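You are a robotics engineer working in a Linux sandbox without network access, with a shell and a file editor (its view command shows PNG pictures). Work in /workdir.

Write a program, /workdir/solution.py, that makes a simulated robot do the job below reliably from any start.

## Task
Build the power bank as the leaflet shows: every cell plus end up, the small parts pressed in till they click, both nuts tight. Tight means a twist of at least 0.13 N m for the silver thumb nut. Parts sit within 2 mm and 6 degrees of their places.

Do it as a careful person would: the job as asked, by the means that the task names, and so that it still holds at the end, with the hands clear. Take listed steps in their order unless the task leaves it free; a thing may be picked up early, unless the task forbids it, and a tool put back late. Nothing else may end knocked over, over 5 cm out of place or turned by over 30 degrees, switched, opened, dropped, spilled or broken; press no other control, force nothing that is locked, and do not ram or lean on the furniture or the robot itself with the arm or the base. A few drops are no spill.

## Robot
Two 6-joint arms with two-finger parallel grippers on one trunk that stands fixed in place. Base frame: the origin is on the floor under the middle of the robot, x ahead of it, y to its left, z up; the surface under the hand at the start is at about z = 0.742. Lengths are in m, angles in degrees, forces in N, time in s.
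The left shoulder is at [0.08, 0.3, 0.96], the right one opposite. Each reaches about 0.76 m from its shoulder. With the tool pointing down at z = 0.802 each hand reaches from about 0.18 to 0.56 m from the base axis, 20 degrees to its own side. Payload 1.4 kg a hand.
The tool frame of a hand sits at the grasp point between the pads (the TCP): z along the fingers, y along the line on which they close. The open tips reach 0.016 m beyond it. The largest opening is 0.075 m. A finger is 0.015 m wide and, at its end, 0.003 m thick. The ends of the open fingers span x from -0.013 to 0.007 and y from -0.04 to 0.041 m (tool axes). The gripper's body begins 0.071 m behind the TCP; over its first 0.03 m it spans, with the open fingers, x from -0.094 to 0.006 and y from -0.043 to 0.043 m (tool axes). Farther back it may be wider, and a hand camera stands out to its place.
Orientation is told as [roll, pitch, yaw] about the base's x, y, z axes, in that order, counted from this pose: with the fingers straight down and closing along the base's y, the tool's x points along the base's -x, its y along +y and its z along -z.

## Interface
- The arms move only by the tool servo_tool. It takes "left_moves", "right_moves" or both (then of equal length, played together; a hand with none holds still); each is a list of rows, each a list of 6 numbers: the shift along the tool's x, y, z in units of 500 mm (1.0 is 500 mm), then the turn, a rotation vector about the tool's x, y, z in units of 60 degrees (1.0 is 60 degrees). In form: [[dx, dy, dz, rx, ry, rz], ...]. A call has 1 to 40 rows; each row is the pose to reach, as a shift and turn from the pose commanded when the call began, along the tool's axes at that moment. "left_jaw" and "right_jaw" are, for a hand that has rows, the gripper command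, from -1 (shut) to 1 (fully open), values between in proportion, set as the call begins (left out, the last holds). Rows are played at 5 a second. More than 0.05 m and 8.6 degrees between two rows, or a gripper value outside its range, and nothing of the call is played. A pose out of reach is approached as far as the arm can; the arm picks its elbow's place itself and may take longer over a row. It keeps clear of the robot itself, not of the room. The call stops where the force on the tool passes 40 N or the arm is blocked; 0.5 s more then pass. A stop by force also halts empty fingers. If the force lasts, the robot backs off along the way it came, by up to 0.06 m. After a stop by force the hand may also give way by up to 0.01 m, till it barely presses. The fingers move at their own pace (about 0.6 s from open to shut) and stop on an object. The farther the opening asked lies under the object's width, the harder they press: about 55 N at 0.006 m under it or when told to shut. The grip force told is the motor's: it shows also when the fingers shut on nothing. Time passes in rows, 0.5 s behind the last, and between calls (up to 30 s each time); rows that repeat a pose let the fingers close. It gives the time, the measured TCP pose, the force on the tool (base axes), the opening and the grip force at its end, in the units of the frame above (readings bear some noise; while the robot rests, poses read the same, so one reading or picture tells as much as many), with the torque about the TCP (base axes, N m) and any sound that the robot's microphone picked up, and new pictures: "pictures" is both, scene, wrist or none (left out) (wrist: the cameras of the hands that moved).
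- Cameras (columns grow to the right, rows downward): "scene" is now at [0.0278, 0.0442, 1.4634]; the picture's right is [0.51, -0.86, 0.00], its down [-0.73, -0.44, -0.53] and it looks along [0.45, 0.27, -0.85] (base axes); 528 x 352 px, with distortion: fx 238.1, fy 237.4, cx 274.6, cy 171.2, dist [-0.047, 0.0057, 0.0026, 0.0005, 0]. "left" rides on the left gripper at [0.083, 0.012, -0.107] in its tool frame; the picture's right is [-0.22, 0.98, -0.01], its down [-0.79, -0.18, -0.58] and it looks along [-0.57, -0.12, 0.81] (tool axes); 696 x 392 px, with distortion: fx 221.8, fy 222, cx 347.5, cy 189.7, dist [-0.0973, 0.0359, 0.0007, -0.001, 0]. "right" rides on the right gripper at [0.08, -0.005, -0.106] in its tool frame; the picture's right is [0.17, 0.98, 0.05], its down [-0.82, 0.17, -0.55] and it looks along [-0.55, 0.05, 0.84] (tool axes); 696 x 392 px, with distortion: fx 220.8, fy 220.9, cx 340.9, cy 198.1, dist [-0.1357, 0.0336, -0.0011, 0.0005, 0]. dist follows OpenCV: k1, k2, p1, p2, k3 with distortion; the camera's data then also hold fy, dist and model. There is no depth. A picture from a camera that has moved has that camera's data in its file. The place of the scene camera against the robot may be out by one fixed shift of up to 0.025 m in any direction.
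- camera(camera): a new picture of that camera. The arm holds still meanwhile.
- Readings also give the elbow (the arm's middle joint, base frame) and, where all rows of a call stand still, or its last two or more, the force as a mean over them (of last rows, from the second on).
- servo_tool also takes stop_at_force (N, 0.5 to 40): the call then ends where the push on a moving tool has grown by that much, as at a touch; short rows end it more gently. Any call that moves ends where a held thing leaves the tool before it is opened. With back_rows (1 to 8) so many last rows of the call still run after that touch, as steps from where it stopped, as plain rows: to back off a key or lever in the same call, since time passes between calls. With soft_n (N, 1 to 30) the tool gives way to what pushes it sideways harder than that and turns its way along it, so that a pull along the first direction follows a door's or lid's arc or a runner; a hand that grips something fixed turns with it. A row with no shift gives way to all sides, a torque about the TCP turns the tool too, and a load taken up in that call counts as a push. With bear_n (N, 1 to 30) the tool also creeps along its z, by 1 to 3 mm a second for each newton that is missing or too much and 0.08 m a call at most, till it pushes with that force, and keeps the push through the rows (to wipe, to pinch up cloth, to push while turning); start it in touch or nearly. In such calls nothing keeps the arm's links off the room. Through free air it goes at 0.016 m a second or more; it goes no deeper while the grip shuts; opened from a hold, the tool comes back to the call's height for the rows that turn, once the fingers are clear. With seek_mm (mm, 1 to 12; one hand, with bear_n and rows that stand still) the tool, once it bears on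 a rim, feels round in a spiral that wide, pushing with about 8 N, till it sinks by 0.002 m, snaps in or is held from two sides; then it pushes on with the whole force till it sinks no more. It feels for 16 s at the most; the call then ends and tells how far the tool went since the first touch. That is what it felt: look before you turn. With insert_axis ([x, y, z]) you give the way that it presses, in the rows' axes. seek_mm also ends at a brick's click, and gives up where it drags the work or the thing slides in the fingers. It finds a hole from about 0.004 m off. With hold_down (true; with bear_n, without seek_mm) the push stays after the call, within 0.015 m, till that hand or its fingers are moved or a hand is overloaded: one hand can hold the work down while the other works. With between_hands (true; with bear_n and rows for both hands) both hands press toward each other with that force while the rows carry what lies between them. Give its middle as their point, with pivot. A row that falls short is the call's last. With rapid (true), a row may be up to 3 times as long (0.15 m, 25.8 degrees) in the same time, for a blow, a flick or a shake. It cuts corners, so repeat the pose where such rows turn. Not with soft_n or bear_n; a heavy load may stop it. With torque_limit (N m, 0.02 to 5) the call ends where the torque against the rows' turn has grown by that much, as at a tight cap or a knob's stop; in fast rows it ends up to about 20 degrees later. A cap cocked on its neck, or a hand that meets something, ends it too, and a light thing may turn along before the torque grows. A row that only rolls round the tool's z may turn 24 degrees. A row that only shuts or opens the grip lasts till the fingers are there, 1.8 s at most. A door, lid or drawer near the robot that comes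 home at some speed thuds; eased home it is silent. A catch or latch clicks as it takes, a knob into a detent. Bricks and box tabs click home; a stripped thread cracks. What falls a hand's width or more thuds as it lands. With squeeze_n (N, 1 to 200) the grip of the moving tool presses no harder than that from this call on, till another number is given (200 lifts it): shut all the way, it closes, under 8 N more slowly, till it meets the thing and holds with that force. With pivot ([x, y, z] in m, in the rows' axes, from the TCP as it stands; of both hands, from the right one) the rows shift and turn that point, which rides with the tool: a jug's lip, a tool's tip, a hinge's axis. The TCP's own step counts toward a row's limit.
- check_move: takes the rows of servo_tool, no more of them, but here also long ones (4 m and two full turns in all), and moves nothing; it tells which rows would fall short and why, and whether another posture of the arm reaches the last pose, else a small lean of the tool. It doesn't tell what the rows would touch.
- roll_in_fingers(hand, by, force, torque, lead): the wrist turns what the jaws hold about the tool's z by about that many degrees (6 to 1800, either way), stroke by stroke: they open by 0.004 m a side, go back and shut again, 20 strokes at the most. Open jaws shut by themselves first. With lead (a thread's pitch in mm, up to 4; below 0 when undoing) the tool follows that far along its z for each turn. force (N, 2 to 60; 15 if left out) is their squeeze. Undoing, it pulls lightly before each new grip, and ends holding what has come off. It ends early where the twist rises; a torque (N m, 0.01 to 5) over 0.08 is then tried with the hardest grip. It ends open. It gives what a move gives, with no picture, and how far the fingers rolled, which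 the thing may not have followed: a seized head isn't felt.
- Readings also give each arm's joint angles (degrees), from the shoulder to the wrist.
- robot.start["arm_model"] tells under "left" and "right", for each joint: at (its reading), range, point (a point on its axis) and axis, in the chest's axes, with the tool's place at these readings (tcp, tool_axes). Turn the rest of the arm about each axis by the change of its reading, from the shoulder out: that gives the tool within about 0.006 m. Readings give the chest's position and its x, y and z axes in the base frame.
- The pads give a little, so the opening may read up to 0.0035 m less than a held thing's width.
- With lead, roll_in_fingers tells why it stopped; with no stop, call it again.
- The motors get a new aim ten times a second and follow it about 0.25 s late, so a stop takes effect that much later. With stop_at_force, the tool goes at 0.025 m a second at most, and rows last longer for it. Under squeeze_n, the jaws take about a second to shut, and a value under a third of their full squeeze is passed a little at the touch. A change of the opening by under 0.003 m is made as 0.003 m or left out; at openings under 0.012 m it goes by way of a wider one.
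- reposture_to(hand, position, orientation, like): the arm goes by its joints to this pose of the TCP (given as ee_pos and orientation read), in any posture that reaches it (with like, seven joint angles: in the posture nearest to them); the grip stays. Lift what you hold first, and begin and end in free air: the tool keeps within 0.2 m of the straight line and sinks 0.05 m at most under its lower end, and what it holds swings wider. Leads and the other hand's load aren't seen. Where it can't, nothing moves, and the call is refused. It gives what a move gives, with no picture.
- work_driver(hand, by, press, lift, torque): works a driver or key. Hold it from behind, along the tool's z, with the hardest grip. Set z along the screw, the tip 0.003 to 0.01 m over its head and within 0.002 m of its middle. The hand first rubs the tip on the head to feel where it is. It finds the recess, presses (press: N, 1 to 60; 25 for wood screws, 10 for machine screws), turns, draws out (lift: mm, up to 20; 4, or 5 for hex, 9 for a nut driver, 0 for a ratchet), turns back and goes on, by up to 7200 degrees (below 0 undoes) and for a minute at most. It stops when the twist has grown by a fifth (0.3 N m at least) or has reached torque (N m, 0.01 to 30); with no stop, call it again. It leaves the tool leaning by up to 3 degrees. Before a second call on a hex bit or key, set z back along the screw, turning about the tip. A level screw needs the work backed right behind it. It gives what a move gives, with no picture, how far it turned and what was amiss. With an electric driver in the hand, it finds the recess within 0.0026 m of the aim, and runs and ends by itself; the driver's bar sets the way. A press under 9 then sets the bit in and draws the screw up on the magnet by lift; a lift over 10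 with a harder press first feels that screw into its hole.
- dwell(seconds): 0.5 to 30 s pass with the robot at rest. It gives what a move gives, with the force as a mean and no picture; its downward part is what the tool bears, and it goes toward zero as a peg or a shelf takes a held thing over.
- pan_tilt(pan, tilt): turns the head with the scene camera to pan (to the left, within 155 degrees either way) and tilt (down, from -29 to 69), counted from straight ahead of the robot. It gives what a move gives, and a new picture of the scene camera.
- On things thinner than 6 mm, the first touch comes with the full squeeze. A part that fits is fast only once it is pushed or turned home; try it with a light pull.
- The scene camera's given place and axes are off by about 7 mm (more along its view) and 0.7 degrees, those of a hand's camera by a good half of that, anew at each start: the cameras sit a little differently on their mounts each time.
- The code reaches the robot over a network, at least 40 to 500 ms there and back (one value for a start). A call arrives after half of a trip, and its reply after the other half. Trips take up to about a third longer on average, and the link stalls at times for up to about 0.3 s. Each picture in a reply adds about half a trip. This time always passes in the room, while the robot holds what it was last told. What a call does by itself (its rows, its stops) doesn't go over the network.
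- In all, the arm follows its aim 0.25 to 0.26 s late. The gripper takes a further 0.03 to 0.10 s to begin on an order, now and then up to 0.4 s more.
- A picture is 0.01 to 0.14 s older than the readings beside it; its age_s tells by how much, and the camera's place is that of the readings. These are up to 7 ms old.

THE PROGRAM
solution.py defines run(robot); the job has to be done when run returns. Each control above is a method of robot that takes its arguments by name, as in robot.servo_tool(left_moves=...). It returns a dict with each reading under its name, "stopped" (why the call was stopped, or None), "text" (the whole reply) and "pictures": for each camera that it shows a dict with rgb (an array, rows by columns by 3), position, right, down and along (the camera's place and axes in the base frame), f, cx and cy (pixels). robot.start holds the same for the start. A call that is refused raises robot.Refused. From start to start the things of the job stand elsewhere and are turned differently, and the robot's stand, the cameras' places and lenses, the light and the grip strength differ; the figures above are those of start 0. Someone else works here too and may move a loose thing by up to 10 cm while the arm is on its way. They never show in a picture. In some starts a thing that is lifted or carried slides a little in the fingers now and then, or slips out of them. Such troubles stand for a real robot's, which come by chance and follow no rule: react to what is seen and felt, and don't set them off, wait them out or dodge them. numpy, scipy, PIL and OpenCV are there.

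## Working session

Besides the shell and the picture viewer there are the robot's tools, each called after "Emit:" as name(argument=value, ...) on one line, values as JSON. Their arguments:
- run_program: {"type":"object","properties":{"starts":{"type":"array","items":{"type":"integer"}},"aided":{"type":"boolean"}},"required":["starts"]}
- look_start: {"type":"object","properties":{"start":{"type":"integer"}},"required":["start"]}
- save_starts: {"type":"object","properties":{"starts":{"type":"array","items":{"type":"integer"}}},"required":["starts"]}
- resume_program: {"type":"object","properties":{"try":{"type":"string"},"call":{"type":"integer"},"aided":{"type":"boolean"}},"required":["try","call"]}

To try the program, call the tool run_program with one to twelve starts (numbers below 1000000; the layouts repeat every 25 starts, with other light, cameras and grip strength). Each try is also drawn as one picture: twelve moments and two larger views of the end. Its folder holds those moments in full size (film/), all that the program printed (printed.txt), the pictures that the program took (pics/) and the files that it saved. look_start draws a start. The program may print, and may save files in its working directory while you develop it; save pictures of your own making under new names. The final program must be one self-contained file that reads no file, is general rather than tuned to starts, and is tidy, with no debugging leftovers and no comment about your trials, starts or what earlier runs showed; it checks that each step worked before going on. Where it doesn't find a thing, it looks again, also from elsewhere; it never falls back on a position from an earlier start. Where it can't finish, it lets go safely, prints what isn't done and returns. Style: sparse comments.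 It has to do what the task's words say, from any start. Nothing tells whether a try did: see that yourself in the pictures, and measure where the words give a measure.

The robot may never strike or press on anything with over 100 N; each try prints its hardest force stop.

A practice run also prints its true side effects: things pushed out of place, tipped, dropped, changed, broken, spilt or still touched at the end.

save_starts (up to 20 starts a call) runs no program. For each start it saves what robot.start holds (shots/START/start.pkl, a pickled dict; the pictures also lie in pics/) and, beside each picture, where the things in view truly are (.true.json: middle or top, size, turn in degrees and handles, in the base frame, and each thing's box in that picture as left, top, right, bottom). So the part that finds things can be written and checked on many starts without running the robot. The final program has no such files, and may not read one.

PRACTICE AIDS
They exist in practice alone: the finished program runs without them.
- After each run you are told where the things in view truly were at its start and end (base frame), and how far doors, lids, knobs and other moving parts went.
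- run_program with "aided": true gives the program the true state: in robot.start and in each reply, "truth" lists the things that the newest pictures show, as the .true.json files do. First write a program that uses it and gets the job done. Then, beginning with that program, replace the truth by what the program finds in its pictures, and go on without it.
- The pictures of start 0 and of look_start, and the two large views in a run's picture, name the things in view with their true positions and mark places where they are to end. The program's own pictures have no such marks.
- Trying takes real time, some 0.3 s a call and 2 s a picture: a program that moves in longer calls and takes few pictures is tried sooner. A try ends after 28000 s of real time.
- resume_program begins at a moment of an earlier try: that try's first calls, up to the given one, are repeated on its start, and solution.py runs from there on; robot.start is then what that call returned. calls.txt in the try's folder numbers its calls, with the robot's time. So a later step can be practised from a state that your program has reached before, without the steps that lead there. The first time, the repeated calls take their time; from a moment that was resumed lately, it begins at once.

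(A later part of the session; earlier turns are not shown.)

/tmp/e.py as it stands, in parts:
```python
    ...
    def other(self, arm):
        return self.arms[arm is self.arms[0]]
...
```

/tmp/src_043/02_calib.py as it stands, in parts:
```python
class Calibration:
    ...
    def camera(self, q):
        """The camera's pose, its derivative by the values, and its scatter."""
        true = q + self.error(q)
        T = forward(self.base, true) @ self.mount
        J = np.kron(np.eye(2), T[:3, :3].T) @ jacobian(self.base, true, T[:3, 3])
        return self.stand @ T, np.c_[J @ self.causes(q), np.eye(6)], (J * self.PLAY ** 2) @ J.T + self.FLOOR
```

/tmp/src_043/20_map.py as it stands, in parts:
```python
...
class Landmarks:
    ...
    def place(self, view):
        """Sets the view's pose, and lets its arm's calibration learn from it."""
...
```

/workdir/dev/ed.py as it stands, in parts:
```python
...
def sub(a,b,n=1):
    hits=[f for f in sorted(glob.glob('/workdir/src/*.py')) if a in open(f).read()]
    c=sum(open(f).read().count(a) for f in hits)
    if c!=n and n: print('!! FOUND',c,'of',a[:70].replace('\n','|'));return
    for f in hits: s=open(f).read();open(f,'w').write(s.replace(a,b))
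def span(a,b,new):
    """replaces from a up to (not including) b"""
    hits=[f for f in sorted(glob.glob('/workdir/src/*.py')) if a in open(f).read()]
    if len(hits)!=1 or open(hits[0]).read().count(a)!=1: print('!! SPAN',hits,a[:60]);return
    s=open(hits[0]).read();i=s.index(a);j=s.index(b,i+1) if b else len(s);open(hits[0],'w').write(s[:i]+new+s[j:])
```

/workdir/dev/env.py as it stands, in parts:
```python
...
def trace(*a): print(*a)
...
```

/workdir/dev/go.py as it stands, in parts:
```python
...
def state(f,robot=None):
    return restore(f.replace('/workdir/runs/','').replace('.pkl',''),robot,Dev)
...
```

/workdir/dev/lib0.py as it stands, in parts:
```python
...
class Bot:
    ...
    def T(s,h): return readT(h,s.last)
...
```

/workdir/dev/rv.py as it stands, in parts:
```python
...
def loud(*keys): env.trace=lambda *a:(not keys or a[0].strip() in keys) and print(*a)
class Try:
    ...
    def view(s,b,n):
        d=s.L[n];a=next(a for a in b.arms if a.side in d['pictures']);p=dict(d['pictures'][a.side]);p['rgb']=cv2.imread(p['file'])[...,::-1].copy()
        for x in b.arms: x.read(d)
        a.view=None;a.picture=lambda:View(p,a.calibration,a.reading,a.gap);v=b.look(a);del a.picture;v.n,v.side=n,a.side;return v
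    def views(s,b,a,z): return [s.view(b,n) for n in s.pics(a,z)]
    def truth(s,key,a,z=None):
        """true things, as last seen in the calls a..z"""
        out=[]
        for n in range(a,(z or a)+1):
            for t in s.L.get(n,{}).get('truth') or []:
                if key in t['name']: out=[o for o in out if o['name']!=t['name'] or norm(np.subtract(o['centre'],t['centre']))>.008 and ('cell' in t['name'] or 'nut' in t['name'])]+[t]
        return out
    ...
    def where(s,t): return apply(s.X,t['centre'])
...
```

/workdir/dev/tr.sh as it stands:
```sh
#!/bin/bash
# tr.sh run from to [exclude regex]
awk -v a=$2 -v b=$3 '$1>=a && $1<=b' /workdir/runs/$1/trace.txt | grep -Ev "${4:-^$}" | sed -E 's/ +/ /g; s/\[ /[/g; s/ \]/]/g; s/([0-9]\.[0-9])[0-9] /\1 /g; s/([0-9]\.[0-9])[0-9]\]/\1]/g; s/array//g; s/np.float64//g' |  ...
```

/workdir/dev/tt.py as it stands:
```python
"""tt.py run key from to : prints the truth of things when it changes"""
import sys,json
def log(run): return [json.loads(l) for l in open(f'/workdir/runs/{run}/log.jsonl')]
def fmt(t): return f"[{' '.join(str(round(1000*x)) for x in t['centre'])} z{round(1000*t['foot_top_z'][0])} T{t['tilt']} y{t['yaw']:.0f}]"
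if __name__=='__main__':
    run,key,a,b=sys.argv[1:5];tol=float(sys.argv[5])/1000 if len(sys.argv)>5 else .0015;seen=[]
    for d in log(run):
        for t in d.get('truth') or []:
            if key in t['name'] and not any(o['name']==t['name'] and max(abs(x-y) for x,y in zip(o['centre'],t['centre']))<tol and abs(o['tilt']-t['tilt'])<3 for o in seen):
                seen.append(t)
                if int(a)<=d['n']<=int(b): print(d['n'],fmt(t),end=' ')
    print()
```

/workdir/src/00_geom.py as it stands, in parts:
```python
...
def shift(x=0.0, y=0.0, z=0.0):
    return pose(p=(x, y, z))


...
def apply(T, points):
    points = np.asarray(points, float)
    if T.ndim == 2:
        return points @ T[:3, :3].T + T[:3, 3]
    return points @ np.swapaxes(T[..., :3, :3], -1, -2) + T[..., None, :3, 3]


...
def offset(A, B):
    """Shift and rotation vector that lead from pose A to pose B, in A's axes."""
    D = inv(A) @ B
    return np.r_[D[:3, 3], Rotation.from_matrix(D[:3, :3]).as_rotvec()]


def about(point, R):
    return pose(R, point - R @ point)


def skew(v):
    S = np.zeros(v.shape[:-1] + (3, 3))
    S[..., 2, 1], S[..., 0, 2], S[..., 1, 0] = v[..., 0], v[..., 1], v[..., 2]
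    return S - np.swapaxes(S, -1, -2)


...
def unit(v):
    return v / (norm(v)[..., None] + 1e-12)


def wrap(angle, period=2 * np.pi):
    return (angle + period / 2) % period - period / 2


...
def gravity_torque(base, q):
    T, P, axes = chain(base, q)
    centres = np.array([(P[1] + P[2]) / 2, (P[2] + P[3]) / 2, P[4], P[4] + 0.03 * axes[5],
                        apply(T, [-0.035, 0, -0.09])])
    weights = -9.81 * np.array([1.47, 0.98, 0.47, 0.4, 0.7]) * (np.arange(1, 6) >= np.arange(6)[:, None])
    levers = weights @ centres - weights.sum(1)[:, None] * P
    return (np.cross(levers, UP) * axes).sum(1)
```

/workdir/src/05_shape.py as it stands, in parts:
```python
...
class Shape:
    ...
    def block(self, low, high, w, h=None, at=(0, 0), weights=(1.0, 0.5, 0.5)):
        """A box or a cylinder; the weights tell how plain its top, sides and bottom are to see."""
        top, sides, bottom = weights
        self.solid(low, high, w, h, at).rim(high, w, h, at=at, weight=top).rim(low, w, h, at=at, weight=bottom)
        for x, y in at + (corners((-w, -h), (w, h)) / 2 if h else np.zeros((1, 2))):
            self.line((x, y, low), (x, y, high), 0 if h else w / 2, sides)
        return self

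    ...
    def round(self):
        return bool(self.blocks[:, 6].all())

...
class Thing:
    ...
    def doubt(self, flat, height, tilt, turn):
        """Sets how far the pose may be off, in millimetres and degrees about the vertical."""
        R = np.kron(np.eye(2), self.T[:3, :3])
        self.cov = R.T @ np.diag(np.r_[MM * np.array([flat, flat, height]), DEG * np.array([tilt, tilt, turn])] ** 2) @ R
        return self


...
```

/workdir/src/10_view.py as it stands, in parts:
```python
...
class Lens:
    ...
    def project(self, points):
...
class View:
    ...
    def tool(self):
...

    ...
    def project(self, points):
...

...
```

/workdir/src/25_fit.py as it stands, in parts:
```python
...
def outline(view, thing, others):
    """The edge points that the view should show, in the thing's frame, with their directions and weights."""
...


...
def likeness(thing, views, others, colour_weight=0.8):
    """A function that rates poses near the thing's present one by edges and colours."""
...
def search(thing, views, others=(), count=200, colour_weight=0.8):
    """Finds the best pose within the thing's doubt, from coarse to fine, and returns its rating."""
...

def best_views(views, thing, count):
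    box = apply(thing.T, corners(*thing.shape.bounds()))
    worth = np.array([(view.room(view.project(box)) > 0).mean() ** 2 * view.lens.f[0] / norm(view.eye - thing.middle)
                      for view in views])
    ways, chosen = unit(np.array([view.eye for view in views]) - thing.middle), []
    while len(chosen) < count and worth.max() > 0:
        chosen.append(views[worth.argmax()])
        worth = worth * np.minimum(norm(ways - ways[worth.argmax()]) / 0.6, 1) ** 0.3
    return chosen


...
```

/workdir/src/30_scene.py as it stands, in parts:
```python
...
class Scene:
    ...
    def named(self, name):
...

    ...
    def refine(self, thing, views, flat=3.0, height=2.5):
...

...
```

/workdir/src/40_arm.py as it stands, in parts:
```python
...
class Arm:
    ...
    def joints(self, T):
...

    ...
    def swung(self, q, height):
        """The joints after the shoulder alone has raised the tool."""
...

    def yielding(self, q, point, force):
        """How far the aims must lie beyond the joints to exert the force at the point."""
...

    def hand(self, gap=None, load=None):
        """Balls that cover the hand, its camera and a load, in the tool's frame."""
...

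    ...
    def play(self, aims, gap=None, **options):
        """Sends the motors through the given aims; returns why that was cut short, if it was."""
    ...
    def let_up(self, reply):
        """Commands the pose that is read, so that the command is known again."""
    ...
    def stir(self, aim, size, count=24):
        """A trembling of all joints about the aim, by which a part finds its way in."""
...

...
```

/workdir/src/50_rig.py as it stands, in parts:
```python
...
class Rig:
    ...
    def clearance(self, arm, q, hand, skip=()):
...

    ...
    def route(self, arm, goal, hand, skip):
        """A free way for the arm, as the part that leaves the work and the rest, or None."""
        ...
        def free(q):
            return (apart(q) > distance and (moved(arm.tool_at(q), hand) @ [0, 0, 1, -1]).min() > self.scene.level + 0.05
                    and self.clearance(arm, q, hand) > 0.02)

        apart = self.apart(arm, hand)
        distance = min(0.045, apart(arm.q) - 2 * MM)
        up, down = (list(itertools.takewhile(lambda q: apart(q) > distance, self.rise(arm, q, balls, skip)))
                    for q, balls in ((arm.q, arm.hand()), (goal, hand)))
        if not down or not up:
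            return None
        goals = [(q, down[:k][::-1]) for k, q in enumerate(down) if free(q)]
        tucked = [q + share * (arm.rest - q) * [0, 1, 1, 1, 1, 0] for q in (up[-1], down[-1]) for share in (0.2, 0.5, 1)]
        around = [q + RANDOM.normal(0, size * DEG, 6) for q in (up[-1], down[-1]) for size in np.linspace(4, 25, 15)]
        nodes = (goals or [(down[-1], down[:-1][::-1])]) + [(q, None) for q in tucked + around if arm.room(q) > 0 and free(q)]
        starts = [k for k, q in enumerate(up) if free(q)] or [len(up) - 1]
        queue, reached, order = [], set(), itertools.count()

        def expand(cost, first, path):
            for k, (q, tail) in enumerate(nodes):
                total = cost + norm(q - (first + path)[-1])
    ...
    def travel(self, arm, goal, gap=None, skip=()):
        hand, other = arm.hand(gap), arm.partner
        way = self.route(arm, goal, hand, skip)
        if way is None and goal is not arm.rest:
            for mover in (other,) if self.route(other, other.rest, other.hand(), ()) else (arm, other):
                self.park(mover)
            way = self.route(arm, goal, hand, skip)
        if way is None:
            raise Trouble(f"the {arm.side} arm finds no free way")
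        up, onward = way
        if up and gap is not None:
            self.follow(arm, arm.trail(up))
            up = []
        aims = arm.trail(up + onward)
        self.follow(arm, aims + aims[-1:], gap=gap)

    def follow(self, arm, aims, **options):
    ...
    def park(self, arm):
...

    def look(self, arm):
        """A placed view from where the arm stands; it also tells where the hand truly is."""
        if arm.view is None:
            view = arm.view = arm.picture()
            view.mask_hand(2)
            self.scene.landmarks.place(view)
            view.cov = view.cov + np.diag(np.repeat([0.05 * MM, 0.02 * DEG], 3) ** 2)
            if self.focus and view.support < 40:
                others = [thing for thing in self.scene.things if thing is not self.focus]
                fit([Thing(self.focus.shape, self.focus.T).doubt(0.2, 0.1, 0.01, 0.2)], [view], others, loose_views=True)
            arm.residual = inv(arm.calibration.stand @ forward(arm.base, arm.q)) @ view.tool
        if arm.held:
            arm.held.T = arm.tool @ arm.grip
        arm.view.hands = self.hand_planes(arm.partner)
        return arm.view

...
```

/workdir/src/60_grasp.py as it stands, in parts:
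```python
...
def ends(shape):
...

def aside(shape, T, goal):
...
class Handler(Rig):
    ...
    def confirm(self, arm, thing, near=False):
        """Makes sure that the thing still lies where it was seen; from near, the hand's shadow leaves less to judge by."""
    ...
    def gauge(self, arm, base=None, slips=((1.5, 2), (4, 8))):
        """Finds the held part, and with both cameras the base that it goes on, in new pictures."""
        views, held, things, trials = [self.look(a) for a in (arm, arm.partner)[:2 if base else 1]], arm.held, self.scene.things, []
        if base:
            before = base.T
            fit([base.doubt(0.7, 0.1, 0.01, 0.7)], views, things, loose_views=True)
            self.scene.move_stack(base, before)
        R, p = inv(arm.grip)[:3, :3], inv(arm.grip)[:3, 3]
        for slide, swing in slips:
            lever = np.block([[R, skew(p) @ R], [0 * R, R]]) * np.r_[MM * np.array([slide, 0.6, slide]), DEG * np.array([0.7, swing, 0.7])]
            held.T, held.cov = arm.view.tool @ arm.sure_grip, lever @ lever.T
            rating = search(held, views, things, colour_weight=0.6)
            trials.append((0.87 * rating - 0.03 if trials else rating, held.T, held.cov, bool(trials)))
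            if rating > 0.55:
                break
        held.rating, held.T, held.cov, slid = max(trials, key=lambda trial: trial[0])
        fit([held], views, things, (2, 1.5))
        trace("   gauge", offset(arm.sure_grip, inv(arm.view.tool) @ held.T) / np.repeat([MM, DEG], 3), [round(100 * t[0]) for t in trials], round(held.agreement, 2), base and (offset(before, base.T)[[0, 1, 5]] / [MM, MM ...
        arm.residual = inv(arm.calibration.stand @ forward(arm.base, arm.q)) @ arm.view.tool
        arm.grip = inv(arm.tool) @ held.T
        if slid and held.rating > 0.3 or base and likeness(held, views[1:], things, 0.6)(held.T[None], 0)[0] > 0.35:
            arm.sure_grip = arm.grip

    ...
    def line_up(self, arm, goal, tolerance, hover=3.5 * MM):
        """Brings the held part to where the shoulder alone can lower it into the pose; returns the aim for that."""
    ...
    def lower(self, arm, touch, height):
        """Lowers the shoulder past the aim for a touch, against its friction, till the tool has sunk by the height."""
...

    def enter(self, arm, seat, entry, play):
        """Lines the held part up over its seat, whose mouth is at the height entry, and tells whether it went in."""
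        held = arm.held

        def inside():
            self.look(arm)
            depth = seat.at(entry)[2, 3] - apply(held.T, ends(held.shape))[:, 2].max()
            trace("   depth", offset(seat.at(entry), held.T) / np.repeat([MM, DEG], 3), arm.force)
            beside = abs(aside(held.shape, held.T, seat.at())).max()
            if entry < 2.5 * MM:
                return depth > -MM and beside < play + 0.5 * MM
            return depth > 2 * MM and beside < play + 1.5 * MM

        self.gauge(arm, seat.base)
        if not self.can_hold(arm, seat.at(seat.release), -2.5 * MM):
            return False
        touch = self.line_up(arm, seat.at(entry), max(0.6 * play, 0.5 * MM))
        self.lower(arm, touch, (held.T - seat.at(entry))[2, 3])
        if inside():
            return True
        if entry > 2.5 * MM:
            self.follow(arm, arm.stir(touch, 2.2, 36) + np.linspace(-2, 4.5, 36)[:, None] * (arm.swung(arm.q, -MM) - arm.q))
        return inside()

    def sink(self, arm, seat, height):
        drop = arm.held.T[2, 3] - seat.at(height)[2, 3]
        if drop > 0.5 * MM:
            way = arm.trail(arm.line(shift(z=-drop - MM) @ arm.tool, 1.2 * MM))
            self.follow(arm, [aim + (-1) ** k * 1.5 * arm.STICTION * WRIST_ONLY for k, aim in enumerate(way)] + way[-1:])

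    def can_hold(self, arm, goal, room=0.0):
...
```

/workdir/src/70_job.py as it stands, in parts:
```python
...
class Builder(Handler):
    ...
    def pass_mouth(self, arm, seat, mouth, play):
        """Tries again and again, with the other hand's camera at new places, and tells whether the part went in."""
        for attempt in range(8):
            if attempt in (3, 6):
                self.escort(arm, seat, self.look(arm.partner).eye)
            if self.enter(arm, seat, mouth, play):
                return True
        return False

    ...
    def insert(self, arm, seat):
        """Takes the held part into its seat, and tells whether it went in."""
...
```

```bash
cd /workdir && for s in 0 3 6 10 15 17 19 22 23; do echo "== $s $(grep TRIAL runs/046_start$s/trace.txt | awk '{print $4}' | head -1)"; W=130 dev/tr.sh 046_start$s 0 9999 | grep -E 'TRIAL (seek|long|h2)' | cut -d' ' -f3,5- | sort | paste -sd'|' | sed 's/\] \[/][/g'; done; grep -h "STOP" runs/046_*/trace.txt | sed -E 's/^[0-9]+ //; s/row [0-9]+ \([a-z ]*\)//' | cut -c1-150 | sort | uniq -c
```

```text
== 0 1
h2 [-1.4 -0.8 0.8][5.0 -1.3 -0.4][1.1 -2.4 3.8]|h2 [-2.7 4.0 4.6][-0.5 3.1 3.6][1.9 -1.8 7.6]|h2 [-4.8 2.2 5.2][-1.8 2.5 4.5][0.2 0.5 9.1]|h2 [-5.8 1.7 4.9][-4.7 2.2 4.1][1.2 0.1 7.3]|long [-0.4 2.8 4.7][-0.1 2.7 4.8][-0.4 0.3 7.8]|long [-3.1 3.2 4.3][-5.1 5.8 4.3][-1.3 0.4 5.4]|long [-3.7 -0.1 2.6][-2.3 1.1 -4.0][-0.7 -0.1 1.5]|long [0.2 -0.6 0.3][-1.4 1.5 -0.4][0.3 0.3 1.6]|seek [-0.3 -0.5 -0.][-2.8 0.6 -4.9][-0.1 -1.9 3.2]|seek [-0.3 1.9 0.9][-2.7 2.7 -3.4][-1.1 -0.8 2.7]|seek [0.8 1.2 -0.1][-0.5 3.3 -5.9][-0.9 -0.3 1.6]|seek [0.9 -1.2 -2.9][0.4 0.6 -6.0][2.7 -1.6 1.5]
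== 3 -30
h2 [-1.5 0.3 -0.8][1.3 0.6 -4.9][-1.1 0. 2.3]|h2 [-2.2 -0.3 -1.][3.0 -0.2 -5.3][0.4 1. 1.9]|h2 [-2.4 0.6 -0.5][1.3 -0.5 -5.0][2.9 1.7 4.5]|h2 [-2.4 0.9 -0.6][1.6 0.3 -5.2][0.9 0.3 2.7]|long [-0.9 -0.0 -0.3][-0.5 -0.3 -0.2][3. 0.7 0.8]|long [-1.7 0.6 -0.5][-1.0 0.0 -5.0][3.3 1.3 0.3]|long [0.4 -0.1 -4.8][-0.1 -0.6 -5.1][6.5 1.9 1.7]|long [0.7 0.0 -3.3][0.4 1.1 -5.1][0.7 -0.1 0.1]|seek [-0.1 0.5 -4.5][-2.2 -1.4 -5.3][1.5 0.7 0.3]|seek [-1.1 0.0 -0.4][-4.2 -2.0 -0.4][-0.5 0.1 0.7]|seek [-1.2 0.0 -0.4][-4.4 -2.2 -0.2][-1.6 1. 1.1]|seek [1.1 0.4 -3.5][-2.5 -1.8 -5.5][-3.5 0. 1.2]
== 6 26
h2 [-0.5 0.3 -0.8][3.6 0.2 -5.7][1.3 -0.5 4.]|h2 [-0.8 0.3 -1.5][0.2 -0.0 -3.0][1.9 -1.3 6.2]|long [-0.1 0.8 -2.4][-0.1 0.2 -6.1][1.6 -1.2 1.9]|long [-0.3 0.6 -0.1][-0.9 0.6 -4.1][-1.8 0.8 0.4]|seek [-0.4 0.4 -1.5][7.1 2.4 -2.4][-5.4 2.4 -0.2]|seek [1.6 -0.9 0.4][10.8 0.8 0.1][-3.2 1. 0.1]
== 10 30
h2 [1.3 -0.4 1.8][6.3 1.7 -0.5][-3. 1.6 2.9]
== 15 28
h2 [-0.1 -0.0 -1.7][1.1 0.2 -4.2][-4. -3.5 4.6]|h2 [1.0 0.5 0.2][-2.7 0.0 -3.4][-0.1 -0.7 1.8]|h2 [1.4 0.5 0.3][-2.0 0.2 -3.1][1. 1.7 2.7]|h2 [2.6 -0.2 0.5][-2.6 0.1 -3.4][-6.9 -5.1 1.9]|long [-0.7 0.0 0.0][-0.5 0.2 -2.7][-2.7 -1.8 -1.7]|long [1.0 0.7 1.0][3.8 0.8 1.4][-3. -1.5 0.4]|long [1.7 -0.1 0.2][3.7 -1.2 0.5][-2.4 -1.1 0.1]|long [2.1 -0.7 0.7][5.6 -2.6 0.6][1.1 1.7 1.5]|seek [-0.2 -0.4 -0.5][1.7 -0.3 -3.8][2.4 1.6 3.1]|seek [-0.5 0.6 -3.5][1.5 0.2 -4.1][-1.6 0.1 1.8]|seek [1.9 -0.7 1.1][6.8 -0.7 0.7][0.1 0.6 -0.5]|seek [2. 0.8 1.2][9.7 0.6 0.7][-0.1 -1.1 -1.4]
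== 17 -34
h2 [-1.3 -0.5 -1.1][0.5 0.1 -5.2][1.9 -0.8 2.1]|h2 [-1.6 1.1 -0.7][1.9 0.7 -5.1][1.4 -1.6 3.4]|h2 [-1.9 1.1 1.1][-0.3 0.5 -4.3][2.5 -1. 1.4]|h2 [2.4 8.5 11.5][5.4 4.7 -0.6][3.9 -4.4 10.9]|long [0.1 0.9 0.9][-1.0 1.3 1.9][-2.8 0.8 3.2]|long [0.2 -0.8 -2.][-1.2 -1.8 -5.][-0.5 0. 0.4]|long [0.6 -0.8 -0.7][-1.2 -0.8 -3.0][-4.1 0.4 0.1]|long [1.0 -0.8 0.0][-1.0 -1.5 -0.1][0.5 0.4 1.]|seek [-0.0 -0.5 -1.9][-4.2 1. -5.2][2.4 -1.2 -0.8]|seek [0.2 2.2 1.9][-0.7 4.0 6.5][-3. 1.2 0.7]|seek [0.3 0.6 -0.6][-4.0 1.8 -5.4][1.3 -0.5 0.1]|seek [0.4 -0.8 -1.1][-2.7 0.6 -5.5][4. -1.6 1.]
== 19 28
h2 [-1. 1.1 5.1][-0.2 0.7 4.3][-0.4 1.8 7.9]|h2 [-1.8 -0.4 3.8][-0.7 -0.4 2.2][-0.7 0.9 8.5]|h2 [-3.0 -0.3 -1.6][-2.0 0.1 -2.5][-0.1 -0.3 6.9]|long [-0.4 1.4 2.9][0.2 -1.2 -5.8][1. 0.4 0.5]|long [2.0 -1.9 0.6][1.1 -1.7 0.3][-2.5 -1.7 3.6]|long [4.6 6.2 10.3][6.6 10.7 11.3][-5.6 7.8 11.]|seek [-2.6 1.1 4.4][-3.2 0.9 3.9][0.6 0.2 0.4]|seek [0.8 0.0 -0.2][0.8 0.6 -5.3][-0.3 0.7 -0.1]|seek [1.7 0.3 0.1][1.8 1.2 -0.9][0.4 0.6 2.1]
== 22 15
h2 [2.0 1.1 0.1][-8.4 2.4 0.1][-0.5 1. 2.9]|h2 [2.1 1.2 0.0][-0.6 -0.2 -4.7][-5.3 2.2 0.4]|h2 [2.4 0.1 0.9][-5.6 2.7 -0.3][-4.6 3.5 2.3]|h2 [2.7 -0.9 0.5][-7.8 1.4 -0.2][-0.8 0.8 3.7]|long [-0.5 0.3 -0.7][-0.8 -0.2 -2.8][0.4 0. 0.5]|long [-0.6 -0.5 -1.9][1.0 -0.4 -1.9][-0.2 0.2 1.8]|long [0.0 -0.5 -0.3][0.6 -0.4 -1.6][-2. 1.1 0.7]|long [0.2 0.5 -0.5][1.9 0.6 -2.2][0. -1.4 0.7]|seek [-0.9 -0.6 -2.9][0.7 -0.2 -3.4][4.3 -1.4 2.5]|seek [0.9 1.4 0.4][3.1 2.2 0.2][2. -0.8 2.7]|seek [1.1 -0.8 0.4][3.3 -0.6 0.2][1.8 -0.9 2.4]|seek [2.1 1.2 0.3][4.4 1.5 0.1][-0.4 0.1 3.2]
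== 23 24
h2 [-0.1 0.6 -0.1][1.7 0.4 -3.8][0.9 -1.3 4.9]|h2 [-1.3 1.0 -0.4][0.1 0.0 -2.2][-3.4 0.8 2.6]|h2 [2.4 0.7 0.7][-10.2 2.8 0.6][-2.9 1.2 2.7]|long [-0.4 0.8 -0.][-0.9 1.5 -3.9][0.5 0.1 1.1]|long [0.6 0.0 -0.1][0.0 -0.2 -2.8][0.3 -0.2 1.3]|long [1.1 0.6 1.0][0.4 -0.1 -2.5][3.1 -0.5 1.4]|seek [0.0 0.0 -0.0][0.3 -0.4 -3.5][3.2 -0.7 3.2]|seek [0.5 1.2 0.1][0.6 0.2 -4.5][-3.6 0.8 3.2]|seek [1.2 1.3 0.7][4.2 1.5 0.3][-1.4 0.4 2.8]
      1 STOP None , approached as far as the arm can: row 30 (row 30: joint 4 at its end (1 is at the shoulder); short by 0.009 m and 2.0 degrees)
      1 STOP stopped in : it sank and bears again, or is held from two sides; the commanded pose is now the measured one 
      3 STOP stopped in : the held thing left the tool; the commanded pose is now the measured one 
```

```bash
cd /workdir && W=100 dev/tr.sh 046_start12 72 145 'lies|refine|ADV|SPEC|gauge' | paste -sd'|' | sed 's/| */|/g'; python dev/tt.py 046_start12 sleeve 85 145 1;  python dev/tt.py 046_start12 holder 85 145 .5
```

```text
72 plan sleeve [618.9 155.7 769.2] left 3.5 55|74 seen [0.2 -0.3 0.8] 0.4 0.6 218|76 miss [-1.2 -0.6 0.2] 0.8 42|76 seen [-0.3 -0.8 0.1] 0.5 0.8 42|78 gap 51.3 52.0|87 miss [-0.2 0.6 -2.4] 0.9 76|87 trim [0.1 0.8 0.0 0.8] 76|89 depth [1.1 0.6 -1.2 0.0 -0.3 0.0] [-1.6 0.2 0.5]|92 depth [1.4 2.2 -6.3 0.4 -0.5 0.1] [4.3 -1.5 0.4]|97 miss [-1.3 0.4 -4.0] 1.6 78|99 miss [-1.4 -0.5 0.1] 0.6 79|99 trim [-1.5 -0.3 -1.4 -0.3] 79|101 trim [0.1 0.1 0.2 0.1] 79|103 depth [0.4 0.5 -2.6 -0.2 -0.4 -0.0] [-8.9 3.6 -0.5]|108 miss [-1.4 0.9 -1.8] 0.7 72|108 trim [-1.2 0.8 -1.0 0.8] 72|110 trim [1.2 -0.2 0.7 -0.2] 72|112 trim [-0.2 -0.2 -0.3 -0.2] 70|114 depth [-0.5 -0.7 0.8 -0.1 0.1 0.] [-2.8 1.4 0.2]|117 depth [-0.9 0.0 0.4 -0.1 0.2 -0.3] [1.9 0.5 0.5]|120 miss [0.3 1.4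 -1.7] 0.7 70|120 trim [0.7 1.3 0.4 1.3] 70|122 trim [-1.0 0.6 -1.2 0.6] 72|124 trim [0.2 0.1 0.2 0.1] 70|126 depth [-0.3 0.2 0.2 0.0 0.3 -0.1] [2.3 0. 0.4]|129 depth [-0.5 -1.0 0.7 -0.2 0.4 -0.1] [-2.4 0.1 -0.5]|132 miss [-0.5 0.0 0.9] 0.4 71|132 trim [-0.8 0.3 -0.9 0.3] 71|134 trim [-0.3 -0.1 -0.1 -0.1] 72|136 depth [-0.8 0.5 -0.2 -0.0 0.2 -0.0] [4.8 -2.2 1.5]|139 depth [-3. 0.2 1.4 -0.1 0.3 -0.5] [4. -1.8 -0.4]
86 [517 -5 882 z848 T0 y88] 88 [516 -5 880 z845 T1 y88] 90 [520 -5 886 z852 T1 y88] 91 [515 -4 874 z839 T1 y88] 93 [514 -4 858 z823 T1 y88] 96 [516 -5 855 z821 T1 y88] 98 [516 -6 859 z825 T0 y88] 100 [517 -6 857 z823 T1 y88] 101 [517 -5 857 z823 T1 y88] 102 [516 -5 853 z819 T0 y88] 104 [515 -4 807 z773 T1 y88] 107 [516 -5 807 z773 T0 y88] 109 [518 -6 808 z775 T0 y88] 111 [518 -6 809 z776 T0 y88] 113 [517 -6 807 z773 T0 y88] 115 [516 -7 806 z773 T0 y88] 116 [516 -6 806 z772 T0 y88] 119 [518 -5 807 z774 T0 y88] 123 [517 -6 808 z774 T0 y88] 127 [517 -6 806 z773 T0 y88] 131 [517 -6 810 z776 T0 y88] 133 [518 -6 811 z777 T0 y88] 134 [517 -6 811 z777 T0 y88] 135 [516 -6 805 z772 T0 y88] 137 [515 -7 804 z770 T1 y88] 138 [516 -8 808 z773 T1 y88] 145 [516 -5 808 z774 T0 y88] 
```

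```bash
cd /workdir && cat dev/ed.py && python - <<'E'
import sys;sys.path.insert(0,'dev')
from ed import *
span('    def enter(self, arm, seat, entry, play):','    def sink(self, arm, seat, height):','''    def enter(self, arm, seat, entry, play, attempt):
        """Lines the held part up over its seat, whose mouth is at the height entry, and tells whether it went in."""
        held, goal = arm.held, seat.at(entry)

        def inside():
            self.look(arm)
            depth = goal[2, 3] - apply(held.T, ends(held.shape))[:, 2].max()
            trace("   depth", offset(seat.at(entry), held.T) / np.repeat([MM, DEG], 3), arm.force, knack)
            beside = abs(aside(held.shape, held.T, goal)).max()
            if entry < 2.5 * MM:
                return depth > -MM and beside < play + 0.5 * MM
            return depth > 2 * MM and beside < play + (3 if peg else 1.5) * MM

        peg = held.shape.round and held.radius < 0.025
        knack = ("seek", "hook", "stir")[attempt % 3] if peg else "stir"
        if knack == "hook" and self.hook(arm, goal):
            return inside()
        touch = self.line_up(arm, goal, max(0.6 * play, 0.5 * MM))
        self.lower(arm, touch, (held.T - goal)[2, 3])
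        if inside():
            return True
        if knack == "seek":
            if not arm.play([arm.aim] * 3, bear_n=6, seek_mm=3, insert_axis=(-arm.tool[2, :3]).tolist()):
                arm.let_up(self.robot.dwell(seconds=0.5))
        elif entry > 2.5 * MM:
            sinking = np.arange(-2, 9 if attempt else 4.5, 0.16)[:, None] * (arm.swung(arm.q, -MM) - arm.q)
            self.follow(arm, arm.stir(touch, 2.2 + 0.08 * attempt, len(sinking)) + sinking)
        return inside()

    def hook(self, arm, goal):
        """Slides a tilted peg along till its low edge catches in the hole, and rights it; tells whether there was room."""
        def tools(ahead, tilt, height):
            return shift(*MM * (ahead * way + height * UP)) @ about(goal[:3, 3], cv2.Rodrigues(np.cross(UP, way) * tilt * DEG)[0]) @ goal @ inv(arm.grip)

        k = np.arange(49)
        stages = np.c_[np.interp(k, [3, 17, 33, 43], [-1.5, 10, 10, 0]), np.interp(k, [17, 35], [14, 0]), np.interp(k, [0, 1, 26, 43], [0.5, 0, 0, -4])]
        for way in np.outer([1, -1], unit(np.cross(arm.tool[:3, 1], UP))):
            path, start = arm.joints(np.array([tools(*stage) for stage in stages])), tools(*stages[0]) @ arm.grip
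            if arm.room(path).min() > 3 * DEG and self.can_hold(arm, start):
                touch = self.line_up(arm, start, 0.7 * MM)
                self.lower(arm, touch, (arm.held.T - start)[2, 3])
                self.follow(arm, arm.stir(touch, 1.3, 48) + path[1:] - path[0] + arm.yielding(arm.q, goal[:3, 3], -3 * UP))
                return True
        return False

''')
sub('''            if self.enter(arm, seat, mouth, play):
                return True
''','''            self.gauge(arm, seat.base)
            if not self.can_hold(arm, seat.at(seat.release), -2.5 * MM):
                break
            if self.enter(arm, seat, mouth, play, attempt):
                return True
''')
sub('''            if self.focus and view.support < 40:
                others = [thing for thing in self.scene.things if thing is not self.focus]
                fit([Thing(self.focus.shape, self.focus.T).doubt(0.2, 0.1, 0.01, 0.2)], [view], others, loose_views=True)
''','''            if self.focus and view.support < 40:
                anchor(view, self.focus, [thing for thing in self.scene.things if thing is not self.focus])
''')
sub('''def best_views(views, thing, count):''','''def anchor(view, thing, others):
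    """Corrects the pose of a view that shows few landmarks by a thing whose place is known."""
    trial, seen = Thing(thing.shape, thing.T), inv(thing.T) @ view.T
    trial.cov = adjoint(seen) @ view.cov @ adjoint(seen).T
    if view.support < 12 and search(trial, [view], others, 400) > 0.3:
        view.T = thing.T @ inv(trial.T) @ view.T
    fit([Thing(thing.shape, thing.T).doubt(0.2, 0.1, 0.01, 0.2)], [view], others, loose_views=True)


def best_views(views, thing, count):''')
sub('''        R, p = inv(arm.grip)[:3, :3], inv(arm.grip)[:3, 3]
''','')
sub('np.block([[R, skew(p) @ R], [0 * R, R]]) *','adjoint(inv(arm.grip)) *')
sub('def wrap(angle','''def adjoint(T):
    R = T[:3, :3]
    return np.block([[R, skew(T[:3, 3]) @ R], [0 * R, R]])


def wrap(angle''')
sub('''                    and self.clearance(arm, q, hand) > 0.02)

        apart''','''                    and self.clearance(arm, q, hand) > room)

        apart''')
sub('''            return None
        goals = [''','''            return None
        room = min(0.02, self.clearance(arm, up[-1], hand) - 2 * MM) if goal is arm.rest else 0.02
        goals = [''')
sub('''            for mover in (other,) if self.route(other, other.rest, other.hand(), ()) else (arm, other):
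                self.park(mover)
            way = self.route(arm, goal, hand, skip)
''','''            for mover in (other, arm)[::1 if self.route(other, other.rest, other.hand(), ()) else -1]:
                if way is None:
                    self.park(mover)
                    way = self.route(arm, goal, hand, skip)
''')
E
dev/r <<'E'
loud('seen')
t=Try('046.10')
for n in (81,93,101,113,125):
    b=t.state(n-1);p=b.scene.named('contact plate')[0]
    q=t.state(88).scene.named('contact plate')[0]
    vs=t.views(b,82,88);p.T=b.scene.refine(q,vs,8).T
    b.focus=p;t0=time.time();v=t.view(b,n);print(np.sqrt(np.diag(v.cov))*[1e3,1e3,1e3,57,57,57],time.time()-t0)
    try: b.confirm(b.arms[1],p)
    except Trouble as e: print(e)
E
```

```text
import glob
def sub(a,b,n=1):
    hits=[f for f in sorted(glob.glob('/workdir/src/*.py')) if a in open(f).read()]
    c=sum(open(f).read().count(a) for f in hits)
    if c!=n and n: print('!! FOUND',c,'of',a[:70].replace('\n','|'));return
    for f in hits: s=open(f).read();open(f,'w').write(s.replace(a,b))
def span(a,b,new):
    """replaces from a up to (not including) b"""
    hits=[f for f in sorted(glob.glob('/workdir/src/*.py')) if a in open(f).read()]
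    if len(hits)!=1 or open(hits[0]).read().count(a)!=1: print('!! SPAN',hits,a[:60]);return
    s=open(hits[0]).read();i=s.index(a);j=s.index(b,i+1) if b else len(s);open(hits[0],'w').write(s[:i]+new+s[j:])
[0.61 0.49 0.65 0.1  0.1  0.1 ] 0.13251161575317383
  seen [ 6.25 10.53  1.43] 0.5 0.38 1
the contact plate has moved
[0.59 0.47 0.62 0.1  0.1  0.1 ] 0.13716340065002441
  seen [12.78 10.26  1.58] 0.33 0.3 1
the contact plate has moved
[0.57 0.46 0.55 0.1  0.09 0.09] 0.1297593116760254
  seen [5.78 9.82 1.48] 0.52 0.4 1
the contact plate has moved
[0.58 0.46 0.58 0.1  0.09 0.09] 0.1314716339111328
  seen [ 9.22 11.02  1.48] 0.51 0.33 1
the contact plate has moved
[0.57 0.45 0.55 0.1  0.09 0.09] 0.13217687606811523
  seen [ 8.65 11.24  1.78] 0.58 0.32 1
the contact plate has moved
```

```bash
cd /workdir && grep -n "^def show" -A12 dev/env.py | head -30; grep -n '"contact plate"' -A8 src/05_shape.py | sed -n 1,40p; dev/r <<'E'
t=Try('046.10');ims=[]
for n in (93,101):
    b=t.state(n-1);p=b.scene.named('contact plate')[0]
    q=t.state(88).scene.named('contact plate')[0]
    vs=t.views(b,82,88);p.T=b.scene.refine(q,vs,8).T
    v=t.view(b,n);o=[x for x in b.scene.things if x is not p]
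    print(v.support,p.middle,likeness(p,[v],o)(p.T[None],0),likeness(p,[v],o,0)(p.T[None],0),[t.where(x) for x in t.truth('contact',80,90)])
    c=v.project(p.middle).astype(int);im=cv2.resize(v.rgb[c[1]-45:c[1]+45,c[0]-85:c[0]+85].copy(),None,fx=4,fy=4,interpolation=cv2.INTER_CUBIC)
    for uv in v.project(apply(p.T,outline(v,p,o)[0])): cv2.circle(im,tuple(((uv-c+[85.5,45.5])*4).astype(int)),1,(255,0,255),-1)
    ims.append(im)
out(ims)
E
```

```text
64:def show(v,things,others=(),px=240,gamma=0.7,w=None,c=None,aspect=0.8):
65-    t=things[0];w=w or 2.3*t.radius;im,pr=lookat(v,t.middle if c is None else c,w,w*aspect,w/px,gamma)
66-    for t,col in zip(things,[(0,0,255),(0,255,0),(255,0,255)]*9):
67-        for u in pr(apply(t.T,outline(v,t,{*others,*things})[0])):
68-            if 0<=u[0]<im.shape[1]-1 and 0<=u[1]<im.shape[0]-1: im[int(u[1]):int(u[1])+2,int(u[0]):int(u[0])+2]=col
69-    return im
70-def measure(pairs,others):
71-    """pairs: (thing, views); prints corrections of each rim and line"""
72-    sh=pairs[0][0].shape;E=sh.edges.copy();ids={t:i for i,t in enumerate(dict.fromkeys(sh.tags))};sh.edges[:,7]=np.sign(E[:,7])*[ids[t]+1 for t in sh.tags];R={}
73-    for thing,views in pairs:
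74-        for v in views:
75-            P,Tn,W=outline(v,thing,others)
76-            if len(P)<4: continue
145:PARTS = {"pink cell": 4, "green cell": 4, "sleeve": 1, "contact plate": 1, "top plate": 1, "charge board": 1,
146-         "lamp chip": 1, "button": 1, "dome": 1, "port block": 1, "nut": 2}
147:ON_RISERS = "contact plate", "top plate", "charge board", "lamp chip"
148-
149-
150-def make_shapes():
151-    shapes = {name: Shape(name) for name in ("holder", "jig", "holder in jig", "rack", *PARTS)}
152-    for holder in shapes["holder"], shapes["holder in jig"]:
153-        holder.block(16.2, 22, 111, 48.6, weights=(1, 0, 0)).block(0, 16.2, 115.6, 54, weights=(0.3, 0.3, 0.7))
154-        holder.line((-20, -27.5, 9.6), (20, -27.5, 9.6)).line((-20, -27.4, 15.8), (20, -27.4, 15.8))
155-        holder.paint("yellow", (-15, -5, 5, 15), [-27.5], [13]).paint("black", range(-42, 43, 21), (-19, 0, 19), [22])
--
172:    plate = shapes["contact plate"].slab(0, 4, 106, 44.2).guides(4, 6, 70, 36, 8.4, 1.2).line((42.2, -21, 4), (42.2, 21, 4))
173-    plate.paint("yellow", (-42, -20, 0, 20, 36), (-18, 0, 18), [3]).paint("red", [48], (-17, -12, -7, 7, 12, 17), [4])
174-    for side, at in zip((-1, 1), STUDS):
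175-        plate.rim(4, 5, at=at).rim(4, 80.5, 8.5, at=(0, 10.5 * side))
176-    board = shapes["charge board"].slab(1.3, 2.6, 69.8, 35.8).solid(0, 1.3, 60, 28)
177-    board.solid(2.6, 5.7, 6, 6, BUTTON_AT).rim(5.7, 6.2, 6.2, at=BUTTON_AT)
178-    board.paint("black", (-6, 2), (-4, 4), [3]).paint("black", (21, 27), (-10, 0, 10), [3])
179-    board.paint("blue", (-32, -17), (-10, 10), [2.8]).paint("blue", (-12, -2, 8), (-15.5, 15.5), [2.8])
180-    for at, size in (LAMP_AT, np.array([18, 18])), (PORT_AT, np.array([16.3, 30.2])):
0.9357205894494324 [ 0.64 -0.09  0.76] [0.18] [0.27] [array([ 0.64, -0.09,  0.75])]
1.4233924706338712 [ 0.64 -0.09  0.76] [0.2] [0.31] [array([ 0.64, -0.09,  0.75])]
```

View /workdir/v/a.png

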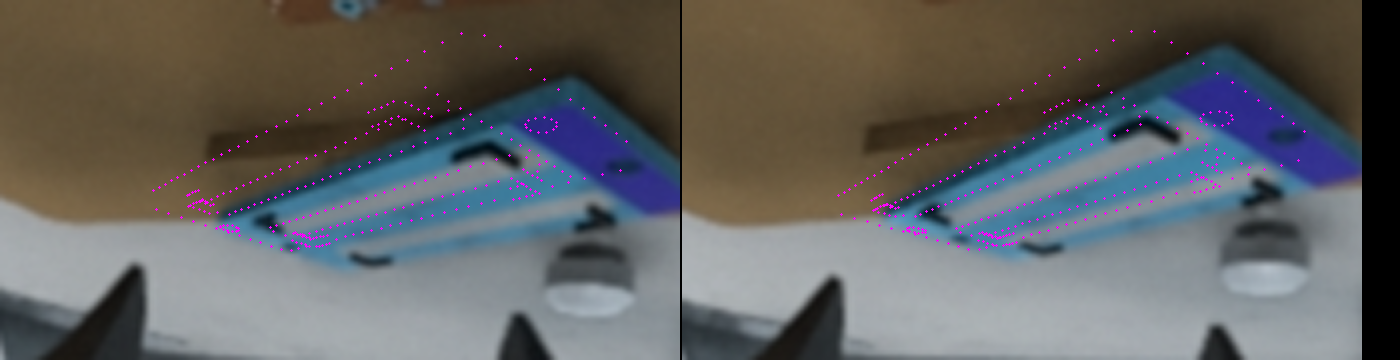

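```bash
cd /workdir && cat src/02_calib.py; dev/r <<'E'
t=Try('046.10');ims=[]
for n in (81,83,88,93,101,113):
    b=t.state(n-1);a=b.arms[1];v=t.view(b,n);d=t.L[n]
    if v.side!='right': continue
    T0=v.T;L=b.scene.landmarks;m=L.match
    L.match=lambda view,reach=0:m(view,reach*6)
    a.calibration.last_lesson=v.q;L.place(v)
    exp,G,play=a.calibration.camera(v.q);e=offset(exp,v.T)
    print(n,(a.reading/DEG).round(),a.force,a.torque,round(v.support),(e/np.repeat([MM,DEG],3)).round(1),(np.linalg.lstsq(G[:,:6],e)[0]/DEG).round(1),gravity_torque(a.base,a.reading).round(2),d['pictures']['right'].get('age_s'),np.subtract(d['right_joint angles'],t.L[n-1]['right_joint angles']).round(1))
print(a.calibration.values/DEG)
E
```

```text
class Calibration:
    """Where a hand and its camera truly are for given joint readings."""

    PLAY = DEG * np.array([0.12, 0.05, 0.05, 0.08, 0.1, 0.1])
    FLOOR = np.diag(np.repeat([0.3 * MM, 0.04 * DEG], 3) ** 2)

    def __init__(self, base, mount):
        self.base, self.given_mount = base, mount
        # Per joint: offset, sag per newton metre, backlash. Then the camera's place on its bracket.
        self.prior = DEG * np.r_[np.zeros(6), 0, 0.05, 0.05, 0.2, 0.3, 0.3, np.zeros(3), 0.1, 0.08, 0.05, np.zeros(6)]
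        self.spread = np.r_[DEG * np.r_[np.full(6, 3.0), np.repeat([0.03, 0.2], 3), np.repeat([0.01, 0.1], 3)],
                            np.repeat([3.5 * MM, 0.25 * DEG], 3)]
        self.values, self.cov = self.prior.copy(), np.diag(self.spread ** 2)
        self.last_lesson, self.white, self.stand = np.zeros(6), np.full(3, 150.0), np.eye(4)

    @property
    def mount(self):
        return self.given_mount @ nudge(self.values[18:])

    def causes(self, q):
        load = gravity_torque(self.base, q + self.values[:6])
        return np.c_[np.eye(6), np.diag(load), np.diag(np.tanh(load / [1, 1, 1, 0.05, 0.05, 0.02]))]

    def error(self, q):
        return self.causes(q) @ self.values[:18]

    def camera(self, q):
        """The camera's pose, its derivative by the values, and its scatter."""
        true = q + self.error(q)
        T = forward(self.base, true) @ self.mount
        J = np.kron(np.eye(2), T[:3, :3].T) @ jacobian(self.base, true, T[:3, 3])
        return self.stand @ T, np.c_[J @ self.causes(q), np.eye(6)], (J * self.PLAY ** 2) @ J.T + self.FLOOR
81 [29. 73. 37. 33. 34. 48.] [5.6 3.1 0.2] [-0.04  0.05  0.  ] 30 [-4.6 -3.8  2.8  0.4 -0.5 -0.5] [-0.5  0.1  0.6 -0.1  0.1 -0.1] [ 0.   14.17  6.04  0.98 -0.25 -0.01] 0.048 [0. 0. 0. 0. 0. 0. 0.]
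83 [ 21.  62.  53.  16.  -1. -18.] [ 6.1  3.  -0.5] [-0.03  0.04 -0.04] 43 [ 0.2 -1.  -1.4  0.2  0.   0.1] [-0.1 -0.2  0.6 -0.2 -0.  -0. ] [ 0.   13.84  6.33  1.32 -0.01  0.01] 0.047 [0. 0. 0. 0. 0. 0. 0.]
88 [ 15.  61.  52.  10. -17. -38.] [ 3.6  1.5 -1.8] [0.   0.07 0.  ] 23 [ 0.4 -1.  -1.6  0.2  0.1  0.1] [-0.1 -0.1  0.4 -0.  -0.  -0.1] [ 0.   13.89  6.48  1.45  0.09  0.02] 0.034 [0. 0. 0. 0. 0. 0. 0.]
93 [29. 78. 26. 41. 34. 47.] [-4.5 -1.6  0.5] [0.02 0.06 0.08] 20 [-4.7 -2.2  4.6  0.3 -0.7 -0.3] [-0.7 -0.1  0.6 -0.2  0.1  0. ] [ 0.   14.34  6.02  0.92 -0.26 -0.01] 0.039 [0. 0. 0. 0. 0. 0. 0.]
101 [29. 71. 40. 32. 33. 48.] [-0.2 -0.2  1.2] [0.01 0.04 0.03] 41 [-4.1 -1.4  3.1  0.1 -0.5 -0.1] [-0.5 -0.4  1.  -0.5  0.  -0.1] [ 0.   14.1   6.05  0.99 -0.25 -0.01] 0.048 [0. 0. 0. 0. 0. 0. 0.]
113 [29. 76. 29. 39. 33. 47.] [-2.7 -0.8  0.2] [-0.02  0.05  0.01] 22 [-4.1 -1.4  4.1  0.1 -0.6 -0.2] [-0.6 -0.2  0.6 -0.2  0.1 -0. ] [ 0.   14.32  6.05  0.95 -0.26 -0.01] 0.029 [0. 0. 0. 0. 0. 0. 0.]
[-1.87  0.63 -0.91  4.34  1.9  -3.81  0.    0.04  0.07  0.13  0.33  0.3   0.    0.   -0.    0.21  0.04  0.09  0.17 -0.2   0.32  0.09  0.01 -0.07]
```

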